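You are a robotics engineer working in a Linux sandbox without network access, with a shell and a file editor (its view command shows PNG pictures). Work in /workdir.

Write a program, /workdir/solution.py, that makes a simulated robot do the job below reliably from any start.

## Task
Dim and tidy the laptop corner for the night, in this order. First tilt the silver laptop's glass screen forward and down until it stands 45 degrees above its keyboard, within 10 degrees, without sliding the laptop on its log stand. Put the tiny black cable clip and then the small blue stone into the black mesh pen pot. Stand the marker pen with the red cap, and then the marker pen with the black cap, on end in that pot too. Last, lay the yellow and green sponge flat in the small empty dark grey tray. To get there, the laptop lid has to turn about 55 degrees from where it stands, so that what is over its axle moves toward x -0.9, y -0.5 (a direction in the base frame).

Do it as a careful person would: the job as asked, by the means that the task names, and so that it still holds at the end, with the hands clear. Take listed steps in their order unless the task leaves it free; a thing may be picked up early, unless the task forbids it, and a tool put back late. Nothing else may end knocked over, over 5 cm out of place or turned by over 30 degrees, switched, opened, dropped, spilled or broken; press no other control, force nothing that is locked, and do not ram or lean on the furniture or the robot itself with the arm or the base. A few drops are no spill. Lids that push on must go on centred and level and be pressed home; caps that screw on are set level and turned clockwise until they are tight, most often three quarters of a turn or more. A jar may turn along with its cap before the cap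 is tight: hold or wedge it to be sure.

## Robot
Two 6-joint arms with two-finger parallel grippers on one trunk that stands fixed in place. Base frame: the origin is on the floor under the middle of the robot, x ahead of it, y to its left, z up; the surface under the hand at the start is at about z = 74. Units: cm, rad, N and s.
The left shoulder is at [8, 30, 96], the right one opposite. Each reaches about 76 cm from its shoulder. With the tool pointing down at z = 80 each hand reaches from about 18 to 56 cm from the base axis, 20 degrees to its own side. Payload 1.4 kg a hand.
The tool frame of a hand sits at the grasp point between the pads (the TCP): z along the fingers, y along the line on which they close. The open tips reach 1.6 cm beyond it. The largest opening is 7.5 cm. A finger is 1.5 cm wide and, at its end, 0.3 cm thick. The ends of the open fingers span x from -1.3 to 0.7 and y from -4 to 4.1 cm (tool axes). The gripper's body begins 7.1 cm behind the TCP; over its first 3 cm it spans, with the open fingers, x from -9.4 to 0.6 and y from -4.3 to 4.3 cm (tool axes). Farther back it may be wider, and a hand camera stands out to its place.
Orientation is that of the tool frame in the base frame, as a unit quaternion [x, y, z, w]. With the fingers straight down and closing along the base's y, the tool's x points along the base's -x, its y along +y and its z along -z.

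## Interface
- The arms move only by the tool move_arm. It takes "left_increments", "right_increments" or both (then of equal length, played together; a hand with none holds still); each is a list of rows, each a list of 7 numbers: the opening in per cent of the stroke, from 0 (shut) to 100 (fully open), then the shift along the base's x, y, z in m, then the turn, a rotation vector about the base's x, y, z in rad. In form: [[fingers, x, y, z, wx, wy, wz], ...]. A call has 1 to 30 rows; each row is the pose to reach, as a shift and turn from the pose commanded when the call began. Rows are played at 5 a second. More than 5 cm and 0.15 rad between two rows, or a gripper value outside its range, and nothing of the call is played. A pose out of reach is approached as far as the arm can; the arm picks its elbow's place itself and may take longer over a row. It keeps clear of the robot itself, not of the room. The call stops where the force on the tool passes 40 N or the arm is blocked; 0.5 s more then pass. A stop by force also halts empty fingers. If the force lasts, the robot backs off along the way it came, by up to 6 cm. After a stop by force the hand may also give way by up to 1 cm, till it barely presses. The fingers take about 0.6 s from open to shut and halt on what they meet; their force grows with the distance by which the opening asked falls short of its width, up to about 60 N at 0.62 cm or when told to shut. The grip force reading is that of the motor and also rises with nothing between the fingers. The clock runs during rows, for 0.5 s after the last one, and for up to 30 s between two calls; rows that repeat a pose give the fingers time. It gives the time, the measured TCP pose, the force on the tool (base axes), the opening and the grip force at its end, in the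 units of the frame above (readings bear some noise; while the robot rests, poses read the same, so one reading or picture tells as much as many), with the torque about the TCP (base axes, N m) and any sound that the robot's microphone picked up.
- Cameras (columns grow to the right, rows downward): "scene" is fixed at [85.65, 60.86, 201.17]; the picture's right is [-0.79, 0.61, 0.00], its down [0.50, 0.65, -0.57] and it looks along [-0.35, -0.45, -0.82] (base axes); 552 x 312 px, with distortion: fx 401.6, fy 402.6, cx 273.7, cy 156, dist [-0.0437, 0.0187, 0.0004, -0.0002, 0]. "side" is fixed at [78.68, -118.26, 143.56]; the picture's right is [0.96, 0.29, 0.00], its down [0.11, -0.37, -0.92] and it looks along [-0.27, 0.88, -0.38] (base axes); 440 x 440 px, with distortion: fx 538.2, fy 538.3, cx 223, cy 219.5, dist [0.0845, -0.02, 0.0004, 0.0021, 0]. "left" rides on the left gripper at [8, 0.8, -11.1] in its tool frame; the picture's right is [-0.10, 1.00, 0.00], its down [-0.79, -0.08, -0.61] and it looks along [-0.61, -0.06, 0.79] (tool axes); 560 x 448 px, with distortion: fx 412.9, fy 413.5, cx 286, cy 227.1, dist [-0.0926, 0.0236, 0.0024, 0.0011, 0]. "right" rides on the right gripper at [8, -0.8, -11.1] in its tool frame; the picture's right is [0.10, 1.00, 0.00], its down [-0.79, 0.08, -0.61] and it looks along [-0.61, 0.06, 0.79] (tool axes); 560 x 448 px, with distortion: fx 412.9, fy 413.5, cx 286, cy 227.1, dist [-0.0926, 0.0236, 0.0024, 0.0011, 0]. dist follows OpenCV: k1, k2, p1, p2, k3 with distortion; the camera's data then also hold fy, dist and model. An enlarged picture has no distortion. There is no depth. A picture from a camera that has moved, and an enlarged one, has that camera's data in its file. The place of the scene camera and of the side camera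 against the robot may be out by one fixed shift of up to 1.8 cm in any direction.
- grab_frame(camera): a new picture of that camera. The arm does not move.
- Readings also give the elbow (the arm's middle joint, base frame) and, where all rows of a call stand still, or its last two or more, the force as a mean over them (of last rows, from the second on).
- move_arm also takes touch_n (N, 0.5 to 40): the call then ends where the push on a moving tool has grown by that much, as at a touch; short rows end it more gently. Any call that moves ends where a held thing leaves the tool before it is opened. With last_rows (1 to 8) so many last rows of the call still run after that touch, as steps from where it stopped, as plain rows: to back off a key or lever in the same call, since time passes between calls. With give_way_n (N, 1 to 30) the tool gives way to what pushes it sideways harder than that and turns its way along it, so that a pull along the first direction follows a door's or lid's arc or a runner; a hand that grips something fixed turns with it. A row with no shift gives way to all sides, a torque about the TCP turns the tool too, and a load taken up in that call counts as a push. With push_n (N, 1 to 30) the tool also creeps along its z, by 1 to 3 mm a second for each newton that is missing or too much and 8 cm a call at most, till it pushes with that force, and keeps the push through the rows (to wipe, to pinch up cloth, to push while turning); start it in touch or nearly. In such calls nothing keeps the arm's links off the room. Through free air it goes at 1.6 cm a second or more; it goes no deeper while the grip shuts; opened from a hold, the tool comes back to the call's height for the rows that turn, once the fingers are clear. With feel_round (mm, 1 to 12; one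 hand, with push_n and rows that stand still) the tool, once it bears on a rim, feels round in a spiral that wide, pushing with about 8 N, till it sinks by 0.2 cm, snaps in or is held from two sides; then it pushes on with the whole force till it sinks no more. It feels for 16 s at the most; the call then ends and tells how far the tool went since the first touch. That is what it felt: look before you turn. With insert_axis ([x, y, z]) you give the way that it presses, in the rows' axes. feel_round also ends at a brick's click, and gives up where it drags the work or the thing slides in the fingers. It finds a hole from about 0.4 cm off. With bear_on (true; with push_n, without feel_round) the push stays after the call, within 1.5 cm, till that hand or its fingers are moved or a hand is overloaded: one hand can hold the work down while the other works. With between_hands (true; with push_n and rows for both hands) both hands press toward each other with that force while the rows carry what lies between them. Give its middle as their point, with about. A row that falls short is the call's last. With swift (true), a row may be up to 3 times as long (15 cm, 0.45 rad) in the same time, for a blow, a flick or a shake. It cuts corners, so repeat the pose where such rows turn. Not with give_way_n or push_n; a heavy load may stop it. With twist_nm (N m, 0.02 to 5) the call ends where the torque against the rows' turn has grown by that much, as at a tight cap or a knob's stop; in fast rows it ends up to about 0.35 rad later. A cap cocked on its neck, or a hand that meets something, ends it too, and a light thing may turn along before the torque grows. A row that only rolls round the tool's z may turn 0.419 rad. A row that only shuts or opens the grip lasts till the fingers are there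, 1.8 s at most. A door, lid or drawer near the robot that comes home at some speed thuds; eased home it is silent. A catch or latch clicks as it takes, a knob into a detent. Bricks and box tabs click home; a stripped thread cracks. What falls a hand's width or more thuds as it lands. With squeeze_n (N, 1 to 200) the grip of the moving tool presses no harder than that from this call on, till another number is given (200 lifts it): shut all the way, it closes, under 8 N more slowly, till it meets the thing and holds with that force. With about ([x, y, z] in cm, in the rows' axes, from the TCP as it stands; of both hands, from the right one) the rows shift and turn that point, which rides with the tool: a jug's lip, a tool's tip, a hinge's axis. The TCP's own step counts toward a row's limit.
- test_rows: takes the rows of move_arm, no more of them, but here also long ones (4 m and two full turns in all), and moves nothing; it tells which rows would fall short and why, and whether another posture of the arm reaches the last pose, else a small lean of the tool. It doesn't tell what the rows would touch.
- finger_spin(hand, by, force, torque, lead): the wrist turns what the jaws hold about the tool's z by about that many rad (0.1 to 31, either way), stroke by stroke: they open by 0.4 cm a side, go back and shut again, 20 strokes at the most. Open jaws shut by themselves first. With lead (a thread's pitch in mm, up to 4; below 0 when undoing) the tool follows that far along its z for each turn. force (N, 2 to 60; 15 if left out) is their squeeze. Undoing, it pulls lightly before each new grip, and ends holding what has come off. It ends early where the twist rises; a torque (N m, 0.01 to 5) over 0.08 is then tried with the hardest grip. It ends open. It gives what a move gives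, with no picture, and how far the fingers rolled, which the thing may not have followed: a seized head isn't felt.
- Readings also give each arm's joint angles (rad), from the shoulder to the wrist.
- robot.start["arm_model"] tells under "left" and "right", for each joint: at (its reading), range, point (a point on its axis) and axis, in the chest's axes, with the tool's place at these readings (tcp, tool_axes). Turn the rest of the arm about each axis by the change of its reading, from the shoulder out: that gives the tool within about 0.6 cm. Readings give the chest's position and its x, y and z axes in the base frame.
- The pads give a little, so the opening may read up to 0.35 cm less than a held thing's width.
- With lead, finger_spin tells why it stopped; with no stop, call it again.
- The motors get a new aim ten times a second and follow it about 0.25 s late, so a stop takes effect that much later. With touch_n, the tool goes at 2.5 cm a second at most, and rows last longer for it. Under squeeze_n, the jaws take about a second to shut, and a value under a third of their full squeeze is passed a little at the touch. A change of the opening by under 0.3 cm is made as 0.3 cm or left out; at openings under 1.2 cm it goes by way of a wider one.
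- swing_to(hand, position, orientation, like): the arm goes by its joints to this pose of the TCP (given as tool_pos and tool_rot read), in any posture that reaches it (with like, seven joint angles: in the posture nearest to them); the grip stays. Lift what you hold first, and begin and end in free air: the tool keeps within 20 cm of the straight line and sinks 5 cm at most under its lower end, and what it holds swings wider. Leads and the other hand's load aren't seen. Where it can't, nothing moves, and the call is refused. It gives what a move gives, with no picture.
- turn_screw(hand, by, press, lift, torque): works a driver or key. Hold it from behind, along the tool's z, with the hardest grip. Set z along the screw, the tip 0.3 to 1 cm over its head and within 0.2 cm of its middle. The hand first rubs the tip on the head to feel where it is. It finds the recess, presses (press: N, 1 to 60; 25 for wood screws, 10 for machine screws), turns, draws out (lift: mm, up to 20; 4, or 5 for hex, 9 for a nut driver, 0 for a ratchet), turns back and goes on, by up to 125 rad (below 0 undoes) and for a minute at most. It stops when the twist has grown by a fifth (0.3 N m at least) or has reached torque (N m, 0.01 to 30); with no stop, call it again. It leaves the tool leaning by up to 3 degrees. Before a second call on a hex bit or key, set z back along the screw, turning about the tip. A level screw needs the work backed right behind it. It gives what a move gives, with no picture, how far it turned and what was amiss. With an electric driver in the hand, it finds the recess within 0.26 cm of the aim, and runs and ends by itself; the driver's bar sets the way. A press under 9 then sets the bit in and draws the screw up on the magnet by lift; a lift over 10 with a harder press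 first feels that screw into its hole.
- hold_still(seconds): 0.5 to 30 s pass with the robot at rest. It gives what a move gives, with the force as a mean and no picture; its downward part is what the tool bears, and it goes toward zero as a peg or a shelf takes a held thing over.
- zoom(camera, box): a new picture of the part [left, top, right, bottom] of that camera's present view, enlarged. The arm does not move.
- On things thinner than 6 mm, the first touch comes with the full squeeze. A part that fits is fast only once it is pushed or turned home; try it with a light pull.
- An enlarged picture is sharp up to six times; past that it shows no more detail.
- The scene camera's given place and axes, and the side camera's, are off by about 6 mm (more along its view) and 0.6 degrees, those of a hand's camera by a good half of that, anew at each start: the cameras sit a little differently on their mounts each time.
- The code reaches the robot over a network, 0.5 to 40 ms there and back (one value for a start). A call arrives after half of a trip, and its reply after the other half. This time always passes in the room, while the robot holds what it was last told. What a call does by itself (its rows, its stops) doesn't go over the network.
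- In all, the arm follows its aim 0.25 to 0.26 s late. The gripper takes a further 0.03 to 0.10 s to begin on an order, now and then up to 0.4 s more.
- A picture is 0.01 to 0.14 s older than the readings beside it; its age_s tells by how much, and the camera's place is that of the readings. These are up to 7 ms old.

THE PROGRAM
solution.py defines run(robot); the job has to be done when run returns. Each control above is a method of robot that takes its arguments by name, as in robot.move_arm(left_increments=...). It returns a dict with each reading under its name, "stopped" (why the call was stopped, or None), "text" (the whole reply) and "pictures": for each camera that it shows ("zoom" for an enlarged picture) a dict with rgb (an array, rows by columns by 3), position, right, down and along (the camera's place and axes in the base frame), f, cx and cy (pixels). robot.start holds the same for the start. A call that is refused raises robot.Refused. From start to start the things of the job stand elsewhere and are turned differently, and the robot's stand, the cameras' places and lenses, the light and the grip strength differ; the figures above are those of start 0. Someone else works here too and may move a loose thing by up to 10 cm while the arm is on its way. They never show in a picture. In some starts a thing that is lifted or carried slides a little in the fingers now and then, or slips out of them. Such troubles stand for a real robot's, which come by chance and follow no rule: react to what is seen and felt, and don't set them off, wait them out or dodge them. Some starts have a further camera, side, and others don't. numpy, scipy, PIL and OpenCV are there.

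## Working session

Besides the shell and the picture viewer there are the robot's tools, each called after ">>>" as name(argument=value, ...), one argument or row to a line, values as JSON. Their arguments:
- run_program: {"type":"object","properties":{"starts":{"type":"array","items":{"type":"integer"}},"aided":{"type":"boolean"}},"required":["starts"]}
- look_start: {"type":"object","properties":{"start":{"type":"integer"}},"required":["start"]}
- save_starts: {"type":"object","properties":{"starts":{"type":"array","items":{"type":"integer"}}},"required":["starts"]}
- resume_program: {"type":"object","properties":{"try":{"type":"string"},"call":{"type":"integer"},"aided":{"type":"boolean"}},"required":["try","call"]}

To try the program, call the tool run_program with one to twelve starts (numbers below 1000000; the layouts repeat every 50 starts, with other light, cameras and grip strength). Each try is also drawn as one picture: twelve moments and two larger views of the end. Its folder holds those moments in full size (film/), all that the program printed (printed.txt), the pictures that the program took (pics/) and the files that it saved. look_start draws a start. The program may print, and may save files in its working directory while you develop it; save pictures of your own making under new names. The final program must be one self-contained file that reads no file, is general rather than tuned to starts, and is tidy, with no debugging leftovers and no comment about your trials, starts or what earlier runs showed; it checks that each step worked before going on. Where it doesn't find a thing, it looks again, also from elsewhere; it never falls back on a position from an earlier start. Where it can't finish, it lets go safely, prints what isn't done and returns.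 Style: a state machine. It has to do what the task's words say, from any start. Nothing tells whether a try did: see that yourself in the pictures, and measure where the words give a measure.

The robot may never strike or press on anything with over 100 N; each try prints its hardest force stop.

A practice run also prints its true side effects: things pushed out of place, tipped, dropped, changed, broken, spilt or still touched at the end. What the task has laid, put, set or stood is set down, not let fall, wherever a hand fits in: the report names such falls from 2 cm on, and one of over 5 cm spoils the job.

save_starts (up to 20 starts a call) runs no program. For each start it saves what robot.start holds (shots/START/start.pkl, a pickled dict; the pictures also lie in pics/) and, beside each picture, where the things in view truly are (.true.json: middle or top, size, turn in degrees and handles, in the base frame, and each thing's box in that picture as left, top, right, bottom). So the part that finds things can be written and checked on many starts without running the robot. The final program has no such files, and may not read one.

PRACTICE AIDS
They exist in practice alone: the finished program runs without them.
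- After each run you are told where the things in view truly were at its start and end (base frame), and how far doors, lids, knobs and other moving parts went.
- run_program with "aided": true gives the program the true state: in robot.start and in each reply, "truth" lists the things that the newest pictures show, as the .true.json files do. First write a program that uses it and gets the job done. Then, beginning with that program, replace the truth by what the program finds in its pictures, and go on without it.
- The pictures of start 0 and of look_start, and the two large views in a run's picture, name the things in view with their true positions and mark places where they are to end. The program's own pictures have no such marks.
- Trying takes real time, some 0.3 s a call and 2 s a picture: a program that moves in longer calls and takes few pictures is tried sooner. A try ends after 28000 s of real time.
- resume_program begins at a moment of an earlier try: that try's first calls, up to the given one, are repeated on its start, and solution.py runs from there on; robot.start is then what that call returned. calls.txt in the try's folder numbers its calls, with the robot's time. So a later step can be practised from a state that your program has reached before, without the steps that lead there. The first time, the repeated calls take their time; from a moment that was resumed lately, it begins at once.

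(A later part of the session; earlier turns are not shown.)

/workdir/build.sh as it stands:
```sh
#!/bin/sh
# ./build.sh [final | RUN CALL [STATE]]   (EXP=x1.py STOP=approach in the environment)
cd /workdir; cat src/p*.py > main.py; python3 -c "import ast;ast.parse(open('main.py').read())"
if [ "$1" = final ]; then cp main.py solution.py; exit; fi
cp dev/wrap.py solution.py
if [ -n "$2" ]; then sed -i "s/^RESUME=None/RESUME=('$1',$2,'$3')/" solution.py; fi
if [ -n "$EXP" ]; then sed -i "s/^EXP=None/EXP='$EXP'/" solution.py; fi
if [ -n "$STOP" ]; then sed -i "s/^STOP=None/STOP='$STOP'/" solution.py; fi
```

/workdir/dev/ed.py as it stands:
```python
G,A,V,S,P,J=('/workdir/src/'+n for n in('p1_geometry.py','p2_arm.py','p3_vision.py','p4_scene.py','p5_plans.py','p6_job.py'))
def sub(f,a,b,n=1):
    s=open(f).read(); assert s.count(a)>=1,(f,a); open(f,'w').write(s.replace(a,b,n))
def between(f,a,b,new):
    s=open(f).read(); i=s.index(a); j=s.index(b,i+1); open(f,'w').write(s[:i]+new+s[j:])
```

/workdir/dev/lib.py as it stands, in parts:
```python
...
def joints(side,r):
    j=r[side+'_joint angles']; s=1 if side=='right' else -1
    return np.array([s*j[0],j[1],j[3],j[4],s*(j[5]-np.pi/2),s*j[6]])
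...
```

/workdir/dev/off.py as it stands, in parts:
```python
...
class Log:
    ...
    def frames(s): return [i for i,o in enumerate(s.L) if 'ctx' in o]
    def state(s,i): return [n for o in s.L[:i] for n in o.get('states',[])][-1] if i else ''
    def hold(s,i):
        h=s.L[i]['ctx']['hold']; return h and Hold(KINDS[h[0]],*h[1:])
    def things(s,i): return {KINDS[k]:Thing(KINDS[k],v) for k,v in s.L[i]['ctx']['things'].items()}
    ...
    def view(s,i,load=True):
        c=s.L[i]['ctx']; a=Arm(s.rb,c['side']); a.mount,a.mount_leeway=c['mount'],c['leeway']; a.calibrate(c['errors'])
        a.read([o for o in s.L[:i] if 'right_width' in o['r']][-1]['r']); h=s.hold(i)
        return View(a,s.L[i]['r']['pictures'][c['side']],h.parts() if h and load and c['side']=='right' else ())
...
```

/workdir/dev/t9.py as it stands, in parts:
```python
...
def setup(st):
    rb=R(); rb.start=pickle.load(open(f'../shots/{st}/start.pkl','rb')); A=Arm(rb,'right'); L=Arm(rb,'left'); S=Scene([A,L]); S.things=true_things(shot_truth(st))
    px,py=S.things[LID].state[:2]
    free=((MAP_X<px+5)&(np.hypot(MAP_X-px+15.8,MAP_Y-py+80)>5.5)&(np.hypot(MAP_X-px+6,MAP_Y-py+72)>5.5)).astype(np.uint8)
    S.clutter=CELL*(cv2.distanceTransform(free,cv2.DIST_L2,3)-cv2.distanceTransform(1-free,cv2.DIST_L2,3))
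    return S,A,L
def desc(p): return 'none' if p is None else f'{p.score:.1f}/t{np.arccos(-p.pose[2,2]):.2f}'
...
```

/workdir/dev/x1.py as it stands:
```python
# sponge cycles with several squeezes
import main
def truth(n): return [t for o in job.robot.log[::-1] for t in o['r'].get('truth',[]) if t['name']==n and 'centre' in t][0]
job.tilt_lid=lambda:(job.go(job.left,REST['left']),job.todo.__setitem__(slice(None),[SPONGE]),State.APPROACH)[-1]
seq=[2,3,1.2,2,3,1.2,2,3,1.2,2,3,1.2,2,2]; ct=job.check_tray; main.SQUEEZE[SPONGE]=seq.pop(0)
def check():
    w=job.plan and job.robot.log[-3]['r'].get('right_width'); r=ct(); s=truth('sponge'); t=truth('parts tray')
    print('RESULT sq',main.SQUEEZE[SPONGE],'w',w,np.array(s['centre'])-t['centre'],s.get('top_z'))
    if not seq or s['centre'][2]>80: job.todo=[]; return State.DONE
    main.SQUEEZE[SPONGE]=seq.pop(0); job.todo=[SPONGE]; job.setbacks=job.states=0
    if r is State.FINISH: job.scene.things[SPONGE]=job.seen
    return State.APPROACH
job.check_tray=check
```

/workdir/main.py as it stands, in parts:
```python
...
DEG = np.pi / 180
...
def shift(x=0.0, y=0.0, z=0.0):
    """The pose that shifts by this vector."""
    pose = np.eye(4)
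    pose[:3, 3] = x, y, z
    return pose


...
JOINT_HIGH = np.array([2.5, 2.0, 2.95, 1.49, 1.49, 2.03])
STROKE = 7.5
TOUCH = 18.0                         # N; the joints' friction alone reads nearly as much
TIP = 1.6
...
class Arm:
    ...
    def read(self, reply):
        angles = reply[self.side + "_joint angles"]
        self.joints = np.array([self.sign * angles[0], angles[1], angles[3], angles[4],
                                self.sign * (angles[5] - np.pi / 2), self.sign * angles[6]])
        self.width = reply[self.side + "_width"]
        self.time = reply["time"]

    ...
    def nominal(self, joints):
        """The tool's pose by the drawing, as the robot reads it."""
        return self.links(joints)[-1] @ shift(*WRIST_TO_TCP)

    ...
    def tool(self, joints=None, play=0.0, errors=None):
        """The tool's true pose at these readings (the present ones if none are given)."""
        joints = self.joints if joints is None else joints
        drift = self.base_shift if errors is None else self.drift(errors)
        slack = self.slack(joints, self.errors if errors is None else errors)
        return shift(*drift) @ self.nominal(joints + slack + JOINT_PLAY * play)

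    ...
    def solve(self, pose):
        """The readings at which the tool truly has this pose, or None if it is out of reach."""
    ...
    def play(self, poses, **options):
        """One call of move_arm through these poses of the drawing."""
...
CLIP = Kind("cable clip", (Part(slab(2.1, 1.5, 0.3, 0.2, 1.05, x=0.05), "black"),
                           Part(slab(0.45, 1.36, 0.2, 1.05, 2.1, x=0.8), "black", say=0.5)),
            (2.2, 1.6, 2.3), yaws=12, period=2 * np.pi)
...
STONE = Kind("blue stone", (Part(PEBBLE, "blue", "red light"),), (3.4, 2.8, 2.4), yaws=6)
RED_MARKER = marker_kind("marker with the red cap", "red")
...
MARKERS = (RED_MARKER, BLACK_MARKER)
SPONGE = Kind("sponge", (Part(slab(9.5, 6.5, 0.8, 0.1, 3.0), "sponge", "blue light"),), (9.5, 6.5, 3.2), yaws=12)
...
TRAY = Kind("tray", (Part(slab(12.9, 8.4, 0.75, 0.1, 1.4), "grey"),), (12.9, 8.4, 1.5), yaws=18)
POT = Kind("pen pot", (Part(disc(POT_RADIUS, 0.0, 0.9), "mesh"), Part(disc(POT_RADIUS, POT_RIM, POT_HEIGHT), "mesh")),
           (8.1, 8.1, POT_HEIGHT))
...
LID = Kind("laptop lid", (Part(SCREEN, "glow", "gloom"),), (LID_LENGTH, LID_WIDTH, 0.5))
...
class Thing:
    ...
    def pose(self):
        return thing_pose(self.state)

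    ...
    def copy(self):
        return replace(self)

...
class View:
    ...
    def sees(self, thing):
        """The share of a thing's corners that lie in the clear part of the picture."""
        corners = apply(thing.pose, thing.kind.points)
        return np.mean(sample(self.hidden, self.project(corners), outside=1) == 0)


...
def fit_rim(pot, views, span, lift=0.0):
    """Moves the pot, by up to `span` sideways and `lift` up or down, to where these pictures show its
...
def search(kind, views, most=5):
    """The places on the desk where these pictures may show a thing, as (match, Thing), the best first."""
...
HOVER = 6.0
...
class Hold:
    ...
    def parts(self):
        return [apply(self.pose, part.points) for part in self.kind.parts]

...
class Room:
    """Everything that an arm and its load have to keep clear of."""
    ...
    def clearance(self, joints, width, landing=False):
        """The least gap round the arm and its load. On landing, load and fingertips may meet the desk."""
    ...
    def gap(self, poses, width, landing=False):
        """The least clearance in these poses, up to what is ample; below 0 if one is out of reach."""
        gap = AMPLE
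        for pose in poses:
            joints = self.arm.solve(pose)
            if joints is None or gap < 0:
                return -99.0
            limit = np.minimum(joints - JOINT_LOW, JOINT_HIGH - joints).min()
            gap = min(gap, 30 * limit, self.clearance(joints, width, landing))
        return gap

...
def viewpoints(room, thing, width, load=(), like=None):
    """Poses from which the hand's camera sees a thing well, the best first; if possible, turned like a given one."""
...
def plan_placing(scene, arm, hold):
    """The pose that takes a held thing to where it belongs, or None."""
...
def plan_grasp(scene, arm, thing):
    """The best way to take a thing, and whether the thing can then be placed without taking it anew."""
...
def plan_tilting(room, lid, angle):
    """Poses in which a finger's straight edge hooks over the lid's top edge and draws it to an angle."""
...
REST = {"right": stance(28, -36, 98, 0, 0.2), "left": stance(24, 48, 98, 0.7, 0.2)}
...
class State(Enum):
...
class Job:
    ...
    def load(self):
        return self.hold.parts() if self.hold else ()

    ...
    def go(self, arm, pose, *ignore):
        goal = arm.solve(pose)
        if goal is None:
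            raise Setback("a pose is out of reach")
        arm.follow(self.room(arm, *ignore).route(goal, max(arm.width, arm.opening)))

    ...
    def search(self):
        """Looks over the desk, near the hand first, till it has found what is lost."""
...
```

>>> resume_program(
  try="027_start28",
  call=115,
  aided=true,
)

```text
start 28: the program ran to its end; ended at 390 s after 57 calls; force stops 0; side effects: none; picture: runs/030_start28/film.png
truly, at the start (base frame, cm): laptop lid middle [64.0, 32.9, 95.8], turned to 100.1 degrees (shut 0.0, open 125.0); cable clip middle [42.1, -20.5, 75.1], turned 89.0 degrees; pen pot middle [62.2, -11.3, 78.9], turned -94.0 degrees; blue stone middle [40.0, 3.0, 75.2], turned -90.0 degrees; marker pen middle [41.3, -11.3, 74.9], turned -80.0 degrees; pen pot top [62.2, -11.3, 74.4], turned -94.0 degrees; marker pen middle [46.8, -1.5, 74.9], turned 1.0 degrees; sponge middle [34.0, -7.6, 75.6]; parts tray top [50.5, -21.1, 74.3], turned 85.0 degrees; laptop function key middle [45.8, 35.1, 84.2], slid to -0.0 (shut 0.0, open 0.2); laptop alt key middle [46.9, 33.2, 84.2], slid to -0.0 (shut 0.0, open 0.2); laptop control key middle [44.7, 37.0, 84.2], slid to -0.0 (shut 0.0, open 0.2); laptop z key middle [48.8, 34.3, 84.2], slid to -0.0 (shut 0.0, open 0.2); laptop shift key middle [47.1, 37.1, 84.2], slid to -0.0 (shut 0.0, open 0.2); laptop x key middle [49.9, 32.4, 84.2], slid to -0.0 (shut 0.0, open 0.2); laptop c key middle [51.0, 30.5, 84.2], slid to -0.0 (shut 0.0, open 0.2)
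truly, at the end (base frame, cm): laptop lid middle [55.2, 27.8, 92.4], turned to 43.1 degrees (shut 0.0, open 125.0); cable clip middle [62.4, -9.2, 75.5], turned 124.0 degrees; pen pot middle [63.0, -11.3, 78.9], turned -94.0 degrees; blue stone middle [62.4, -12.5, 75.8], turned 121.0 degrees; marker pen middle [64.7, -12.6, 81.1], turned -61.0 degrees; pen pot top [63.0, -11.3, 74.4], turned -94.0 degrees; marker pen middle [46.8, -1.5, 74.9], turned 1.0 degrees; sponge middle [34.0, -7.6, 75.6]; parts tray top [50.5, -21.1, 74.3], turned 85.0 degrees; parts tray middle [50.5, -21.1, 74.8], turned 85.0 degrees; midi keyboard low g key middle [73.0, -16.4, 79.4], turned to -0.0 degrees (shut 0.0, open 3.0); midi keyboard low a key middle [73.0, -18.7, 79.4], turned to -0.0 degrees (shut 0.0, open 3.0); midi keyboard low d key middle [72.6, -9.3, 79.4], turned to -0.0 degrees (shut 0.0, open 3.0); midi keyboard low f key middle [73.7, -13.9, 79.4], turned to -0.0 degrees (shut 0.0, open 3.0); midi keyboard low b key middle [73.7, -21.2, 79.4], turned to -0.0 degrees (shut 0.0, open 3.0); midi keyboard low e key middle [73.8, -11.8, 79.4], turned to -0.0 degrees (shut 0.0, open 3.0)
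truly, parts that move: laptop lid turns from 0 (shut) to 125 (open) degrees: 100.1 at the start, 43.1 to 100.1 on the way, 43.1 at the end; laptop function key slides from 0 (shut) to 2 (open) mm: -0 at the start, -0 to -0 on the way, -0 at the end; laptop alt key slides from 0 (shut) to 2 (open) mm: -0 at the start, -0 to -0 on the way, -0 at the end; laptop control key slides from 0 (shut) to 2 (open) mm: -0 at the start, -0 to -0 on the way, -0 at the end; laptop z key slides from 0 (shut) to 2 (open) mm: -0 at the start, -0 to -0 on the way, -0 at the end; laptop shift key slides from 0 (shut) to 2 (open) mm: -0 at the start, -0 to -0 on the way, -0 at the end; laptop x key slides from 0 (shut) to 2 (open) mm: -0 at the start, -0 to -0 on the way, -0 at the end; laptop c key slides from 0 (shut) to 2 (open) mm: -0 at the start, -0 to -0 on the way, -0 at the end
{'OPENBLAS_NUM_THREADS': '1', 'OMP_NUM_THREADS': '1'} 2
cpu 2 calls 58 MB 127
```

```bash
cd /workdir; cat runs/030_start28/trace.txt
```

```text
[115 t305] survey 
 first 331 [ 0.31  0.99  0.59  1.22  0.01 -0.01] [-2.  20.9] [ 0.   0.  -0.7  0.   0.   0. ] 
 second 336 [0.48 0.57 1.18 0.93 0.27 0.62] [ -9.7 -21.3] [ 0.  -0.1  0.7  0.   0.   0. ] 
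 out 0.7 341 [ 0.3   0.86  0.75  1.11 -0.    0.01] [-0.1  0.2] [ 0.   0.  -0.2  0.   0.   0. ] 
 back 345 [ 0.3   0.56  1.19  0.92 -0.   -0.  ] [-0.1 -0. ] [ 0.   0.   0.  -0.2  0.   0. ] 
 out 0.6 349 [ 0.3   0.9   0.64  1.18 -0.    0.  ] [0.  0.1] [ 0.   0.2 -0.3  0.1  0.   0. ] 
 back 354 [ 0.3   0.55  1.2   0.9   0.01 -0.  ] [ 0.  -0.1] [0. 0. 0. 0. 0. 0.] 
 out 0.5 358 [ 0.3   0.94  0.59  1.2  -0.01  0.  ] [-1.5 24.4] [ 0.   0.  -0.8  0.   0.   0. ] 
 back 363 [ 0.3   0.56  1.17  0.92  0.01 -0.  ] [  1.3 -25.9] [0.  0.  0.7 0.  0.  0. ] 
 out 0.42 368 [ 0.3   0.96  0.54  1.23 -0.    0.  ] [-4.1 45.1] [ 0.   0.  -0.8 -0.2  0.   0. ] 
 back 372 [ 0.3   0.55  1.19  0.91  0.   -0.  ] [  1.1 -48.3] [0.  0.  0.9 0.  0.2 0. ] 
 out 0.6 376 [ 0.29  0.91  0.65  1.17 -0.01  0.  ] [-0.6  4.7] [ 0.   0.  -0.4  0.   0.   0. ] 
 back 381 [ 0.3   0.55  1.2   0.9   0.01 -0.  ] [ 0.  -0.1] [0.  0.  0.1 0.  0.  0. ] 
 out 0.5 385 [ 0.29  0.95  0.55  1.23 -0.    0.  ] [-3.8 41. ] [ 0.2  0.1 -0.2  0.   0.   0. ] 
 back 390 [ 0.3   0.56  1.19  0.91  0.   -0.  ] [  1.  -44.2] [0.  0.  0.9 0.  0.  0. ] 
```

```bash
cd /workdir; cat > dev/x4.py <<'E'
# does the picture move after a move?
import main
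def check_pot():
    a=job.right; a.opening=STROKE; R=job.robot; out=[]
    g=lambda:R.grab_frame(camera='right')['pictures']['right']
    def series(tag,n=7):
        j=a.joints; P=[]
        for k in range(n): P.append(g()); time.sleep(.25)
        a.read(R.hold_still(seconds=.6)); P.append(g()); out.append((tag,j,a.joints,P))
    J=lambda e:np.array([.3,1.23-.5*e,e,1.5-.5*e,0,0])
    def raw(e,rows): a.play([a.nominal(j) for j in np.linspace(a.joints,J(e),rows+1)[1:]])
    job.go(a,a.tool(J(1.0)))
    raw(.75,3); series('to .75',2)
    raw(.45,3); series('to .45 fast')
    raw(.75,3); series('to .75 fast')
    raw(.45,15); series('to .45 slow',4)
    raw(.75,15); series('to .75 slow',4)
    for e in (.65,.55,.45,.55,.65,.75): raw(e,1); series(f'step {e}',4)
    for tag,j,j2,P in out:
        G=[cv2.cvtColor(p['rgb'],cv2.COLOR_RGB2GRAY)[:170].astype(np.float32) for p in P]
        print('\n',tag,j[1:4],j2[1:4],[round(cv2.phaseCorrelate(G[-1],x)[0][1]) for x in G[:-1]],[round(413*(p['along'][2]-P[-1]['along'][2])) for p in P[:-1]],end='')
    job.todo=[]; return State.DONE
job.check_pot=check_pot
E
EXP=x4.py ./build.sh 027_start28 115
```

```text
(no output)
```

>>> resume_program(
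  try="027_start28",
  call=115,
  aided=true,
)

```text
start 28: the program ran to its end; ended at 359 s after 82 calls; force stops 0; side effects: none; picture: runs/031_start28/film.png
truly, at the start (base frame, cm): laptop lid middle [64.0, 32.9, 95.8], turned to 100.1 degrees (shut 0.0, open 125.0); cable clip middle [42.1, -20.5, 75.1], turned 89.0 degrees; pen pot middle [62.2, -11.3, 78.9], turned -94.0 degrees; blue stone middle [40.0, 3.0, 75.2], turned -90.0 degrees; marker pen middle [41.3, -11.3, 74.9], turned -80.0 degrees; pen pot top [62.2, -11.3, 74.4], turned -94.0 degrees; marker pen middle [46.8, -1.5, 74.9], turned 1.0 degrees; sponge middle [34.0, -7.6, 75.6]; parts tray top [50.5, -21.1, 74.3], turned 85.0 degrees; laptop function key middle [45.8, 35.1, 84.2], slid to -0.0 (shut 0.0, open 0.2); laptop alt key middle [46.9, 33.2, 84.2], slid to -0.0 (shut 0.0, open 0.2); laptop control key middle [44.7, 37.0, 84.2], slid to -0.0 (shut 0.0, open 0.2); laptop z key middle [48.8, 34.3, 84.2], slid to -0.0 (shut 0.0, open 0.2); laptop shift key middle [47.1, 37.1, 84.2], slid to -0.0 (shut 0.0, open 0.2); laptop x key middle [49.9, 32.4, 84.2], slid to -0.0 (shut 0.0, open 0.2); laptop c key middle [51.0, 30.5, 84.2], slid to -0.0 (shut 0.0, open 0.2)
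truly, at the end (base frame, cm): laptop lid middle [55.2, 27.8, 92.4], turned to 43.1 degrees (shut 0.0, open 125.0); cable clip middle [62.4, -9.2, 75.5], turned 124.0 degrees; pen pot middle [63.0, -11.3, 78.9], turned -94.0 degrees; blue stone middle [62.4, -12.5, 75.8], turned 121.0 degrees; marker pen middle [64.7, -12.6, 81.1], turned -61.0 degrees; pen pot top [63.0, -11.3, 74.4], turned -94.0 degrees; marker pen middle [46.8, -1.5, 74.9], turned 1.0 degrees; sponge middle [34.0, -7.6, 75.6]; parts tray top [50.5, -21.1, 74.3], turned 85.0 degrees; parts tray middle [50.5, -21.1, 74.8], turned 85.0 degrees; midi keyboard low g key middle [73.0, -16.4, 79.4], turned to -0.0 degrees (shut 0.0, open 3.0); midi keyboard low a key middle [73.0, -18.7, 79.4], turned to -0.0 degrees (shut 0.0, open 3.0); midi keyboard low d key middle [72.6, -9.3, 79.4], turned to -0.0 degrees (shut 0.0, open 3.0); midi keyboard low f key middle [73.7, -13.9, 79.4], turned to -0.0 degrees (shut 0.0, open 3.0); midi keyboard low e key middle [73.8, -11.8, 79.4], turned to -0.0 degrees (shut 0.0, open 3.0); midi keyboard low b key middle [73.7, -21.2, 79.4], turned to -0.0 degrees (shut 0.0, open 3.0)
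truly, parts that move: laptop lid turns from 0 (shut) to 125 (open) degrees: 100.1 at the start, 43.1 to 100.1 on the way, 43.1 at the end; laptop function key slides from 0 (shut) to 2 (open) mm: -0 at the start, -0 to -0 on the way, -0 at the end; laptop alt key slides from 0 (shut) to 2 (open) mm: -0 at the start, -0 to -0 on the way, -0 at the end; laptop control key slides from 0 (shut) to 2 (open) mm: -0 at the start, -0 to -0 on the way, -0 at the end; laptop z key slides from 0 (shut) to 2 (open) mm: -0 at the start, -0 to -0 on the way, -0 at the end; laptop shift key slides from 0 (shut) to 2 (open) mm: -0 at the start, -0 to -0 on the way, -0 at the end; laptop x key slides from 0 (shut) to 2 (open) mm: -0 at the start, -0 to -0 on the way, -0 at the end; laptop c key slides from 0 (shut) to 2 (open) mm: -0 at the start, -0 to -0 on the way, -0 at the end
{'OPENBLAS_NUM_THREADS': '1', 'OMP_NUM_THREADS': '1'} 2
cpu 2 calls 83 MB 151
```

```bash
cd /workdir; cat runs/031_start28/trace.txt; python3 - <<'E'
import pickle
s=pickle.load(open('runs/027_start28/start.pkl','rb'))
for j in s['arm_model']['right']['joints'] if isinstance(s['arm_model']['right'],dict) and 'joints' in s['arm_model']['right'] else [s['arm_model']['right']]: print(j)
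E
```

```text
[115 t305] survey 
 to .75 [0.84 0.75 1.12] [0.84 0.75 1.12] [1, 0] [-1, 0]
 to .45 fast [0.97 0.51 1.23] [0.98 0.5  1.24] [37, 47, 43, 26, 10, 0, 0] [3, 3, -3, -3, -3, 0, 0]
 to .75 fast [0.9  0.72 1.16] [0.9  0.73 1.15] [-51, -46, -35, -26, -7, 0, 0] [-3, -5, 0, 3, 3, 0, 0]
 to .45 slow [0.99 0.47 1.25] [0.99 0.5  1.25] [0, 0, 0, 0] [10, 0, 0, 0]
 to .75 slow [0.86 0.72 1.14] [0.86 0.73 1.14] [0, 0, 0, 0] [0, 0, 0, 0]
 step 0.65 [0.86 0.68 1.15] [0.86 0.67 1.15] [-1, 0, 0, 0] [1, 0, 0, 0]
 step 0.55 [0.95 0.56 1.22] [0.96 0.56 1.22] [14, 9, 1, 0] [1, -4, -1, 0]
 step 0.45 [1.06 0.4  1.28] [1.07 0.46 1.23] [0, 0, 0, 28] [8, 15, 13, -5]
 step 0.55 [0.99 0.47 1.26] [0.99 0.47 1.26] [0, 0, 0, 0] [0, 0, 0, 0]
 step 0.65 [0.9  0.65 1.18] [0.9  0.66 1.17] [-32, -29, -53, -63] [-1, -11, -7, 2]
 step 0.75 [0.84 0.75 1.12] [0.84 0.76 1.12] [-4, 0, 0, 0] [2, 0, 0, 0]{'at': [-0.00314, 0.4667, 0.0, 1.63066, 1.03812, 1.56329, -0.00524], 'range': [[-2.58309, 3.01942], [-1.53589, 2.05949], [0.0, 0.0], [0.03491, 3.05433], [-1.53589, 1.53589], [0.03491, 3.10669], [-2.05949, 2.05949]], 'point': [[6.0, -30.0, -4.09], [8.0, -30.0, 0.0], [8.0, -30.0, 0.0], [19.88, -30.04, 23.58], [44.08, -30.12, 16.45], [48.07, -30.13, 9.08], [44.14, -30.1, 5.52]], 'axis': [[0.0, 0.0, 1.0], [0.0032, 1.0, 0.0], [0.0, 0.0, 0.0], [0.0032, 1.0, 0.0], [0.0032, 1.0, 0.0], [-1.0, 0.0032, -0.0062], [0.0062, 0.0076, -1.0]], 'slides': [False, False, False, False, False, False, False], 'tcp': [39.83, -30.01, -7.6], 'tool_axes': [[-1.0, -0.0021, -0.0063], [-0.0021, 1.0, 0.0076], [0.0062, 0.0076, -1.0]]}
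```

```bash
cd /workdir/dev; cat > t46.py <<'E'
# least elbow angle by state
from off import *
import os
for d in sorted(os.listdir('../runs')):
    if d[:3] not in sys.argv[1:] or not os.path.exists(f'../runs/{d}/log.pkl'): continue
    G=Log(d); st=''; low={}
    for i,o in enumerate(G.L):
        if o['name']=='move_arm':
            for s in('right','left'):
                e=o['r'][s+'_joint angles'][3]
                if e<.8 and s+'_increments' in o['args']: low.setdefault(s[0]+' '+st,[]).append(round(e,2))
        st=o.get('states',[st])[-1]
    print(d,low)
E
python3 t46.py 023 024 026 027; cat t9.py; ls; grep -l plan_laying *.py
```

```text
023_start112 {'l tilt_lid': [0.55, 0.64], 'r approach': [0.62], 'r grasp': [0.68, 0.7, 0.75, 0.75, 0.75, 0.61], 'r lay': [0.77, 0.76], 'r check_tray': [0.76]}
023_start2 {'l tilt_lid': [0.57, 0.55], 'r aim': [0.56, 0.61, 0.56, 0.63], 'r check_pot': [0.65, 0.61]}
023_start3 {'l tilt_lid': [0.48, 0.42], 'r check_tray': [0.72]}
023_start9 {'l tilt_lid': [0.52, 0.48], 'r check_pot': [0.74, 0.76]}
024_start15 {'l tilt_lid': [0.56, 0.57], 'r lay': [0.52, 0.44, 0.52, 0.6, 0.61, 0.66, 0.67, 0.64, 0.69, 0.66, 0.68, 0.6, 0.37], 'r check_tray': [0.59]}
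024_start16 {'l tilt_lid': [0.59, 0.6], 'r aim': [0.73]}
024_start18 {'l tilt_lid': [0.61, 0.59], 'r check_pot': [0.73, 0.66], 'l offer': [0.7], 'r lay': [0.78]}
024_start19 {'l tilt_lid': [0.65, 0.64], 'r check_pot': [0.74, 0.73], 'r aim': [0.5], 'r lay': [0.74, 0.79, 0.7], 'r check_tray': [0.79]}
024_start20 {'l tilt_lid': [0.59, 0.5], 'r check_pot': [0.77, 0.48, 0.74, 0.48, 0.76, 0.77, 0.74, 0.76]}
024_start23 {'l tilt_lid': [0.56, 0.56], 'r aim': [0.75, 0.77, 0.75, 0.28, 0.77], 'r lay': [0.75, 0.79, 0.78, 0.73], 'r check_tray': [0.64]}
026_start10 {'l tilt_lid': [0.58, 0.53]}
026_start27 {'l tilt_lid': [0.48, 0.5], 'r check_pot': [0.62, 0.54, 0.75, 0.7, 0.47, 0.66, 0.68], 'r lay': [0.77, 0.75]}
026_start30 {'l tilt_lid': [0.59, 0.55], 'r aim': [0.58, 0.42, 0.61, 0.63, 0.5], 'r check_pot': [0.73, 0.76, 0.68], 'r lay': [0.72, 0.75, 0.78, 0.69]}
026_start32 {'l tilt_lid': [0.61, 0.59], 'r aim': [0.38], 'r check_pot': [0.77, 0.78, 0.77], 'r approach': [0.72], 'r grasp': [0.78, 0.75]}
026_start33 {'l tilt_lid': [0.45, 0.57, 0.5], 'r check_pot': [0.57, 0.73, 0.47, 0.77, 0.7]}
026_start7 {'l tilt_lid': [0.57, 0.48]}
027_start13 {'l tilt_lid': [0.45, 0.52], 'r aim': [0.27], 'r check_pot': [0.48]}
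027_start22 {'l tilt_lid': [0.48, 0.44], 'r check_pot': [0.74, 0.72], 'r aim': [0.79]}
027_start28 {'l tilt_lid': [0.57, 0.64, 0.61], 'r check_pot': [0.65, 0.53, 0.68, 0.56, 0.6]}
027_start38 {'l tilt_lid': [0.51, 0.48], 'r aim': [0.7, 0.33, 0.73, 0.69, 0.57], 'r put_in': [0.74], 'r approach': [0.76], 'r lay': [0.67, 0.78, 0.76, 0.71]}
027_start5 {'l tilt_lid': [0.6, 0.58], 'r check_pot': [0.8, 0.65, 0.64, 0.67, 0.67]}
027_start8 {'l tilt_lid': [0.59, 0.53, 0.61, 0.6, 0.6]}
from off import *
from multiprocessing import Pool
def setup(st):
    rb=R(); rb.start=pickle.load(open(f'../shots/{st}/start.pkl','rb')); A=Arm(rb,'right'); L=Arm(rb,'left'); S=Scene([A,L]); S.things=true_things(shot_truth(st))
    px,py=S.things[LID].state[:2]
    free=((MAP_X<px+5)&(np.hypot(MAP_X-px+15.8,MAP_Y-py+80)>5.5)&(np.hypot(MAP_X-px+6,MAP_Y-py+72)>5.5)).astype(np.uint8)
    S.clutter=CELL*(cv2.distanceTransform(free,cv2.DIST_L2,3)-cv2.distanceTransform(1-free,cv2.DIST_L2,3))
    return S,A,L
def desc(p): return 'none' if p is None else f'{p.score:.1f}/t{np.arccos(-p.pose[2,2]):.2f}'
def one(st):
    S,A,L=setup(st); out=f'{st:2d} '; rng=np.random.default_rng(st)
    if len(S.things)<8: return out+'missing truth'
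    S.things[LID].state[4]=45*DEG; L.joints=L.solve(REST['left'])
    S.things.pop(CLIP); S.things.pop(STONE); a=rng.uniform(-2,2); S.lying={STONE:1.6*toward(a)[:2],CLIP:2.0*toward(a+rng.uniform(1.8,4.5))[:2]}
    for K in MARKERS:
        t0=time.time(); g,direct=plan_grasp(S,A,S.things[K]); S.things.pop(K); out+=' | '
        if g is None: out+='NOGRASP'; continue
        g.hold.width={CLIP:1.6,STONE:2.7}.get(K,1.9)
        if not direct:
            out+='RE '; rests=[resting(K,p.pose@g.hold.pose) for p in plan_setting_down(Room(S,A,g.hold),g.hold)]
            g=next((x[0] for x in (plan_grasp(S,A,r) for r in rests) if x[1]),None)
            if g is None: out+='NOPLACE'; continue
        p=plan_placing(S,A,g.hold); out+=(desc(g)+' '+desc(p) if K in (*MARKERS,SPONGE) or p is None else 'ok')
        if K is STONE: a=rng.uniform(0,6.3); S.lying={STONE:1.7*toward(a)[:2],CLIP:2.2*toward(a+rng.uniform(1.8,4.5))[:2]}
        if K in MARKERS and p:
            f,l=p.way[-1]; l=l*[1.3,1.3,1]; l=l/np.linalg.norm(l)
            out+=f' r{floor_room(S,p.way[-3][0][None])[0]:.1f} L{np.degrees(np.arccos(l[2])):.0f}'; S.standing[K]=np.linspace(f,f+13.4*l,18); out+=f' best{floor_room(S,ring(2.8,24)).max():.1f}'*(K is RED_MARKER); S.make_way(f[:2])
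        if time.time()-t0>2: out+=f' {time.time()-t0:.0f}s'
    return out
if __name__=='__main__':
    with Pool(2) as p:
        for o in p.imap(one,[int(a) for a in sys.argv[1:]] or range(40)): print(o,flush=True)
__pycache__
calls.py
e0.py
e1.py
e2.py
e3.py
e4.py
e5.py
ed.py
ev.py
fits.pkl
lib.py
off.py
pics.py
rec.py
snap.py
src_v1
summ.py
t1.py
t10.py
t11.py
t12.py
t13.py
t14.py
t15.py
t16.py
t17.py
t18.py
t19.py
t2.py
t20.py
t21.py
t22.py
t23.py
t24.py
t25.py
t26.py
t27.py
t28.py
t29.py
t3.py
t30.py
t31.py
t32.py
t33.py
t34.py
t35.py
t36.py
t37.py
t38.py
t39.py
t4.py
t40.py
t41.py
t42.py
t43.py
t44.py
t45.py
t46.py
t5.py
t6.py
t7.py
t8.py
t9.py
tr.py
vis.py
wrap.py
x1.py
x2.py
x3.py
x4.py
```

```bash
cd /workdir
cat > /tmp/e.py <<'E'
from ed import *
sub(A,"STROKE = 7.5\n","STRETCHED = 0.62                     # with the elbow straighter than this, the hand strays by centimetres\nSTROKE = 7.5\n")
sub(P,"""            gap = min(gap, 30 * limit, self.clearance(joints, width, landing))""",
"""            gap = min(gap, 30 * limit, max(0.35, 25 * (joints[2] - STRETCHED)), self.clearance(joints, width, landing))""")
E
PYTHONPATH=dev python3 /tmp/e.py; ./build.sh; cd dev; cat > t47.py <<'E'
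from t9 import *
def one(st):
    S,A,L=setup(st); out=f'{st:2d} '
    if len(S.things)<8: return out+'missing truth'
    for lim in (0,.62):
        main.STRETCHED=lim
        ps=plan_tilting(Room(S,L,None,(LID,)),S.things[LID],46*DEG)
        out+='lid none ' if ps is None else f'lid t{np.arccos(-ps[1][2,2]):.2f} e{min(L.solve(p)[2] for p in ps):.2f} '
    S.things[LID].state[4]=45*DEG; L.joints=L.solve(REST['left'])
    for K in (CLIP,STONE,*MARKERS,SPONGE):
        g,direct=plan_grasp(S,A,S.things[K]); S.things.pop(K); out+='| '
        if g is None: out+='NOGRASP'; continue
        out+=f'e{min(A.solve(g.pose)[2],A.solve(shift(z=HOVER)@g.pose)[2]):.2f} '+'RE '*(not direct)
        if K is SPONGE:
            p=plan_placing(S,A,g.hold); out+='NOLAY' if p is None else f'lay {desc(p)} l{np.arcsin(p.pose[2,1]):.2f} e{min(A.solve(p.pose)[2],A.solve(shift(z=HOVER)@p.pose)[2]):.2f}'
            out+=f' views {len(viewpoints(Room(S,A),S.things[POT],STROKE))} {len(viewpoints(Room(S,A,None,(TRAY,)),S.things[TRAY],STROKE))} {len(viewpoints(Room(S,A,g.hold),S.things[TRAY],6,g.hold.parts()))}'
        if K is RED_MARKER: out+=f'v{len(viewpoints(Room(S,A,g.hold),S.things[POT],1.9,g.hold.parts()))} '
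    return out
if __name__=='__main__':
    with Pool(2) as p:
        for o in p.imap(one,[int(a) for a in sys.argv[1:]] or range(40)): print(o,flush=True)
E
time python3 t47.py
```

```text
 0 lid t0.90 e0.48 lid t1.00 e0.77 | e2.11 | e1.88 | e1.70 v6 | e1.47 | e1.89 lay 1.4/t0.00 l0.00 e0.93 views 6 7 3
 1 lid t0.90 e0.48 lid t1.00 e0.77 | e2.12 | e2.46 | e2.13 v7 | e1.69 | e1.80 lay 0.6/t0.10 l0.10 e1.08 views 7 7 2
 2 lid t1.00 e0.67 lid t1.00 e0.79 | e1.96 | e1.54 | e1.48 v6 | e1.24 | e1.77 lay 1.0/t0.00 l0.00 e0.73 views 7 8 3
 3 lid t0.90 e0.48 lid t1.00 e0.77 | e2.24 | e2.30 | e1.66 v6 | e1.59 | e1.80 lay 1.0/t0.00 l0.00 e0.83 views 7 7 2
 4 lid t1.00 e0.57 lid t1.00 e0.75 | e2.23 | e1.76 | e1.95 v5 | e1.62 | e1.81 lay 1.0/t0.00 l0.00 e0.82 views 7 8 3
 5 lid t1.00 e0.57 lid t1.00 e0.75 | e2.46 | e1.63 | e1.70 v4 | e1.70 | e1.85 lay 1.5/t0.14 l0.00 e0.90 views 4 8 6
 6 lid t0.90 e0.48 lid t1.00 e0.77 | e2.21 | e1.71 | e1.84 v6 | e1.66 | e2.24 lay 1.5/t0.14 l0.00 e1.00 views 7 10 3
 7 lid t1.00 e0.57 lid t1.00 e0.75 | e2.20 | e1.90 | e2.73 v7 | e1.78 | e1.72 lay 1.5/t0.00 l0.00 e1.22 views 7 10 3
 8 lid t1.00 e0.64 lid t1.00 e0.77 | e2.17 | e1.86 | e1.77 v4 | e1.34 | e1.72 lay 1.5/t0.14 l0.00 e0.98 views 4 10 4
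 9 lid t1.00 e0.57 lid t1.00 e0.75 | e2.42 | e1.79 | e1.88 v4 | e1.68 RE | e1.58 lay 1.5/t0.00 l0.00 e1.05 views 4 9 4
10 lid t0.70 e0.48 lid t0.80 e0.73 | e2.40 | e2.11 | e2.12 v6 | e2.16 RE | e2.21 lay 1.5/t0.00 l0.00 e1.46 views 7 11 5
11 lid t1.00 e0.67 lid t1.00 e0.79 | e2.48 | e1.79 | e2.02 v4 | e1.23 | e1.82 lay 1.5/t0.00 l0.00 e1.03 views 4 9 3
12 lid t1.10 e0.55 lid t1.10 e0.83 | e2.03 | e1.22 | e1.62 v4 | e1.39 RE | e2.01 lay 0.9/t0.10 l0.10 e0.68 views 4 7 2
13 lid t1.10 e0.55 lid t1.10 e0.83 | e2.26 | e1.41 | e1.42 v4 | e1.45 | e2.07 lay 1.5/t0.28 l0.00 e0.74 views 4 7 3
14 lid t1.10 e0.55 lid t1.10 e0.83 | e2.03 | e1.35 | e2.27 v4 | e1.65 | e1.60 lay 1.5/t0.28 l-0.00 e0.80 views 5 8 4
15 lid t1.00 e0.47 lid t1.10 e0.78 | e1.94 | e1.52 | e1.98 v4 | e1.34 | e1.90 lay 0.3/t0.20 l0.20 e0.78 views 4 6 2
16 lid t1.00 e0.57 lid t1.00 e0.75 | e1.59 | e1.83 | e1.77 v5 | e1.43 | e1.91 lay 1.0/t0.00 l0.00 e0.82 views 7 8 3
17 lid t1.10 e0.57 lid t1.10 e0.81 | e1.22 | e0.81 | e0.74 v3 | e1.22 | e1.72 lay -0.0/t0.14 l0.00 e0.70 views 4 7 2
18 lid t1.00 e0.57 lid t1.00 e0.75 | e1.57 | e1.82 | e1.41 v4 | e1.59 | e2.10 lay 0.7/t0.10 l0.10 e1.06 views 4 8 3
19 lid t1.10 e0.57 lid t1.10 e0.81 | e1.22 | e1.48 | e1.07 v3 | e1.36 | e1.22 lay 0.2/t0.24 l0.20 e0.72 views 4 5 2
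20 lid t1.00 e0.57 lid t1.00 e0.75 | e2.32 | e1.81 | e1.92 v4 | e1.75 RE | e1.81 lay 1.5/t0.14 l0.00 e0.85 views 4 8 5
21 lid t0.70 e0.48 lid t0.80 e0.73 | e2.36 | e1.91 | e2.15 v6 | e2.11 | e2.24 lay 1.5/t0.00 l0.00 e1.63 views 8 10 5
22 lid t0.90 e0.48 lid t1.00 e0.77 | e2.10 | e1.66 | e1.82 v6 | e2.11 RE | e2.05 lay 1.5/t0.00 l0.00 e1.09 views 6 7 2
23 lid t1.10 e0.57 lid t1.10 e0.81 | e1.67 | e1.24 | e1.09 v4 | e1.23 | e1.24 lay 0.3/t0.20 l0.20 e0.78 views 4 6 2
24 lid t1.00 e0.57 lid t1.00 e0.75 | e2.30 | e1.64 | e1.56 v4 | e1.63 | e1.95 lay 1.0/t0.00 l0.00 e0.82 views 4 8 3
25 lid t0.70 e0.48 lid t0.80 e0.73 | e2.03 | e1.92 | e1.60 v6 | e1.96 | e2.21 lay 1.5/t0.00 l0.00 e1.39 views 7 10 4
26 lid t1.10 e0.55 lid t1.10 e0.83 | e1.55 | e1.41 | e1.78 v4 | e1.02 | e1.78 lay 1.5/t0.00 l0.00 e0.82 views 5 7 4
27 lid t1.10 e0.55 lid t1.10 e0.83 | e2.17 | e1.56 | e1.37 v4 | e1.03 | e1.87 lay 1.5/t0.28 l0.00 e0.83 views 4 8 2
28 lid t1.10 e0.57 lid t1.10 e0.81 | e1.73 | e1.08 | e1.76 v4 | e0.53 | e1.71 lay 1.5/t0.00 l0.00 e1.35 views 4 9 3
29 lid t1.10 e0.55 lid t1.10 e0.83 | e1.99 | e2.07 | e1.43 v4 | e1.30 | e1.22 lay 0.9/t0.10 l0.10 e0.95 views 4 8 4
30 lid t1.00 e0.47 lid t1.10 e0.78 | e1.80 | e1.33 | e0.94 v4 | e1.34 | e1.80 lay 0.3/t0.20 l0.20 e0.98 views 5 6 2
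31 lid t1.00 e0.67 lid t1.00 e0.79 | e1.58 | e1.53 | e1.54 v5 | e1.65 | e1.88 lay 1.5/t0.00 l0.00 e1.04 views 6 7 3
32 lid t1.00 e0.57 lid t1.00 e0.75 | e2.28 | e1.60 | e2.24 RE v4 | e1.15 | e1.94 lay 1.5/t0.00 l0.00 e1.32 views 6 10 3
33 lid t1.10 e0.55 lid t1.10 e0.83 | e1.88 | e1.33 | e0.84 v4 | e1.84 RE | e1.87 lay 1.5/t0.28 l0.00 e0.75 views 4 9 3
34 lid t1.00 e0.57 lid t1.00 e0.75 | e2.33 | e1.65 | e1.83 v4 | e1.05 | e1.87 lay 1.5/t0.00 l0.00 e1.06 views 4 7 4
35 lid t0.90 e0.48 lid t1.00 e0.77 | e1.70 | e1.96 | e2.24 v6 | e1.68 | e1.95 lay 1.5/t0.14 l0.00 e0.98 views 7 8 3
36 lid t0.90 e0.48 lid t1.00 e0.77 | e1.64 | e1.86 | e2.29 v5 | e1.70 | e2.10 lay 0.9/t0.10 l0.10 e1.14 views 6 8 3
37 lid t0.70 e0.48 lid t0.80 e0.73 | e2.04 | e1.70 | e1.68 v6 | e1.77 | e1.94 lay 1.4/t0.00 l0.00 e1.34 views 7 9 3
38 lid t1.10 e0.55 lid t1.10 e0.83 | e1.87 | e1.75 | e1.75 v4 | e1.22 | e1.65 lay 0.3/t0.20 l0.20 e0.69 views 4 6 3
39 lid t1.00 e0.47 lid t1.10 e0.78 | e1.71 | e1.95 | e1.43 v4 | e1.26 | e1.65 lay 0.9/t0.10 l0.10 e0.97 views 4 7 4
real	5m17.956s
user	10m25.752s
sys	0m0.318s
```

```bash
cd /workdir/dev; cat > t48.py <<'E'
from off import *
for d,fr in(('027_start28',range(121,148,2)),('026_start30',range(101,108,2)),('024_start20',None)):
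    G=Log(d); fr=list(fr or [i for i in G.frames() if G.state(i)=='search'])[:8]; V=[G.view(i) for i in fr]; pot=G.things(fr[0])[POT]; print(d,fr,pot.state[:2],[round(v.sees(pot),1) for v in V])
    for n in (2,4,6,8)[:len(V)//2]:
        print(n,[(round(q,2),t.state[:2].round(1).tolist()) for q,t in search(POT,V[:n])][:3],end=' | ')
        for off in ((0,0),(-6,-6)):
            s=pot.copy(); s.state[:2]+=off; t0=time.time(); q=fit_rim(s,V[:n],11); print(round(q,2),s.state[:2]-pot.state[:2],f'{time.time()-t0:.1f}s',end=' ')
        print()
E
python3 t48.py
```

```text
027_start28 [121, 123, 125, 127, 129, 131, 133, 135] [ 62.76 -11.38] [np.float64(0.9), np.float64(0.5), np.float64(0.5), np.float64(0.6), np.float64(0.0), np.float64(0.0), np.float64(0.0), np.float64(0.0)]
2 [(np.float64(0.73), [62.8, -10.9]), (np.float64(0.41), [69.4, -7.2]), (np.float64(0.34), [45.9, -23.4])] | 0.71 [0.26 0.64] 3.8s 0.72 [0.24 0.62] 3.0s 
4 [(np.float64(0.71), [62.7, -10.3]), (np.float64(0.27), [49.4, -21.2]), (np.float64(0.16), [23.0, -39.2])] | 0.68 [-0.52  0.81] 5.6s 0.68 [-0.35  0.93] 5.1s 
6 [(np.float64(0.71), [62.7, -10.3]), (np.float64(0.27), [49.4, -21.2]), (np.float64(0.15), [22.9, -39.2])] | 0.68 [-0.52  0.81] 9.6s 0.68 [-0.35  0.93] 10.5s 
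8 [(np.float64(0.71), [62.7, -10.3]), (np.float64(0.31), [49.6, -22.4])] | 0.68 [-0.52  0.81] 13.0s 0.68 [-0.35  0.93] 9.4s 
026_start30 [101, 103, 105, 107] [ 59.53 -13.19] [np.float64(0.2), np.float64(0.7), np.float64(1.0), np.float64(0.5)]
2 [(np.float64(0.79), [59.7, -13.2]), (np.float64(0.23), [23.0, 12.1]), (np.float64(0.22), [30.6, -13.5])] | 0.79 [-0.22 -0.05] 3.0s 0.78 [-0.35 -0.02] 1.7s 
4 [(np.float64(0.78), [59.4, -13.4]), (np.float64(0.65), [40.6, 9.8]), (np.float64(0.37), [55.8, -36.8])] | 0.78 [-0.05 -0.26] 5.7s 0.79 [-0.18 -0.29] 6.2s 
024_start20 [115, 117, 119, 121, 123, 125, 127, 129] [57.86 -6.17] [np.float64(0.9), np.float64(0.3), np.float64(0.7), np.float64(0.2), np.float64(0.9), np.float64(0.1), np.float64(0.0), np.float64(0.0)]
2 [(np.float64(0.3), [61.9, -8.9]), (np.float64(0.21), [36.5, -18.6])] | 0.81 [0.16 0.11] 2.0s 0.81 [0.14 0.09] 3.1s 
4 [(np.float64(0.79), [58.0, -6.1]), (np.float64(0.31), [53.9, -26.6]), (np.float64(0.27), [19.6, -28.5])] | 0.75 [0.11 0.06] 5.5s 0.74 [ 0.03 -0.07] 7.6s 
6 [(np.float64(0.82), [58.1, -6.0]), (np.float64(0.34), [53.3, -23.7]), (np.float64(0.26), [18.8, -16.2])] | 0.77 [-0.42 -0.16] 14.2s 0.76 [-0.4  -0.18] 8.1s 
8 [(np.float64(0.82), [58.1, -6.0]), (np.float64(0.3), [54.2, -24.8]), (np.float64(0.17), [36.0, -18.3])] | 0.77 [-0.42 -0.16] 14.9s 0.76 [-0.4  -0.18] 11.2s 
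```

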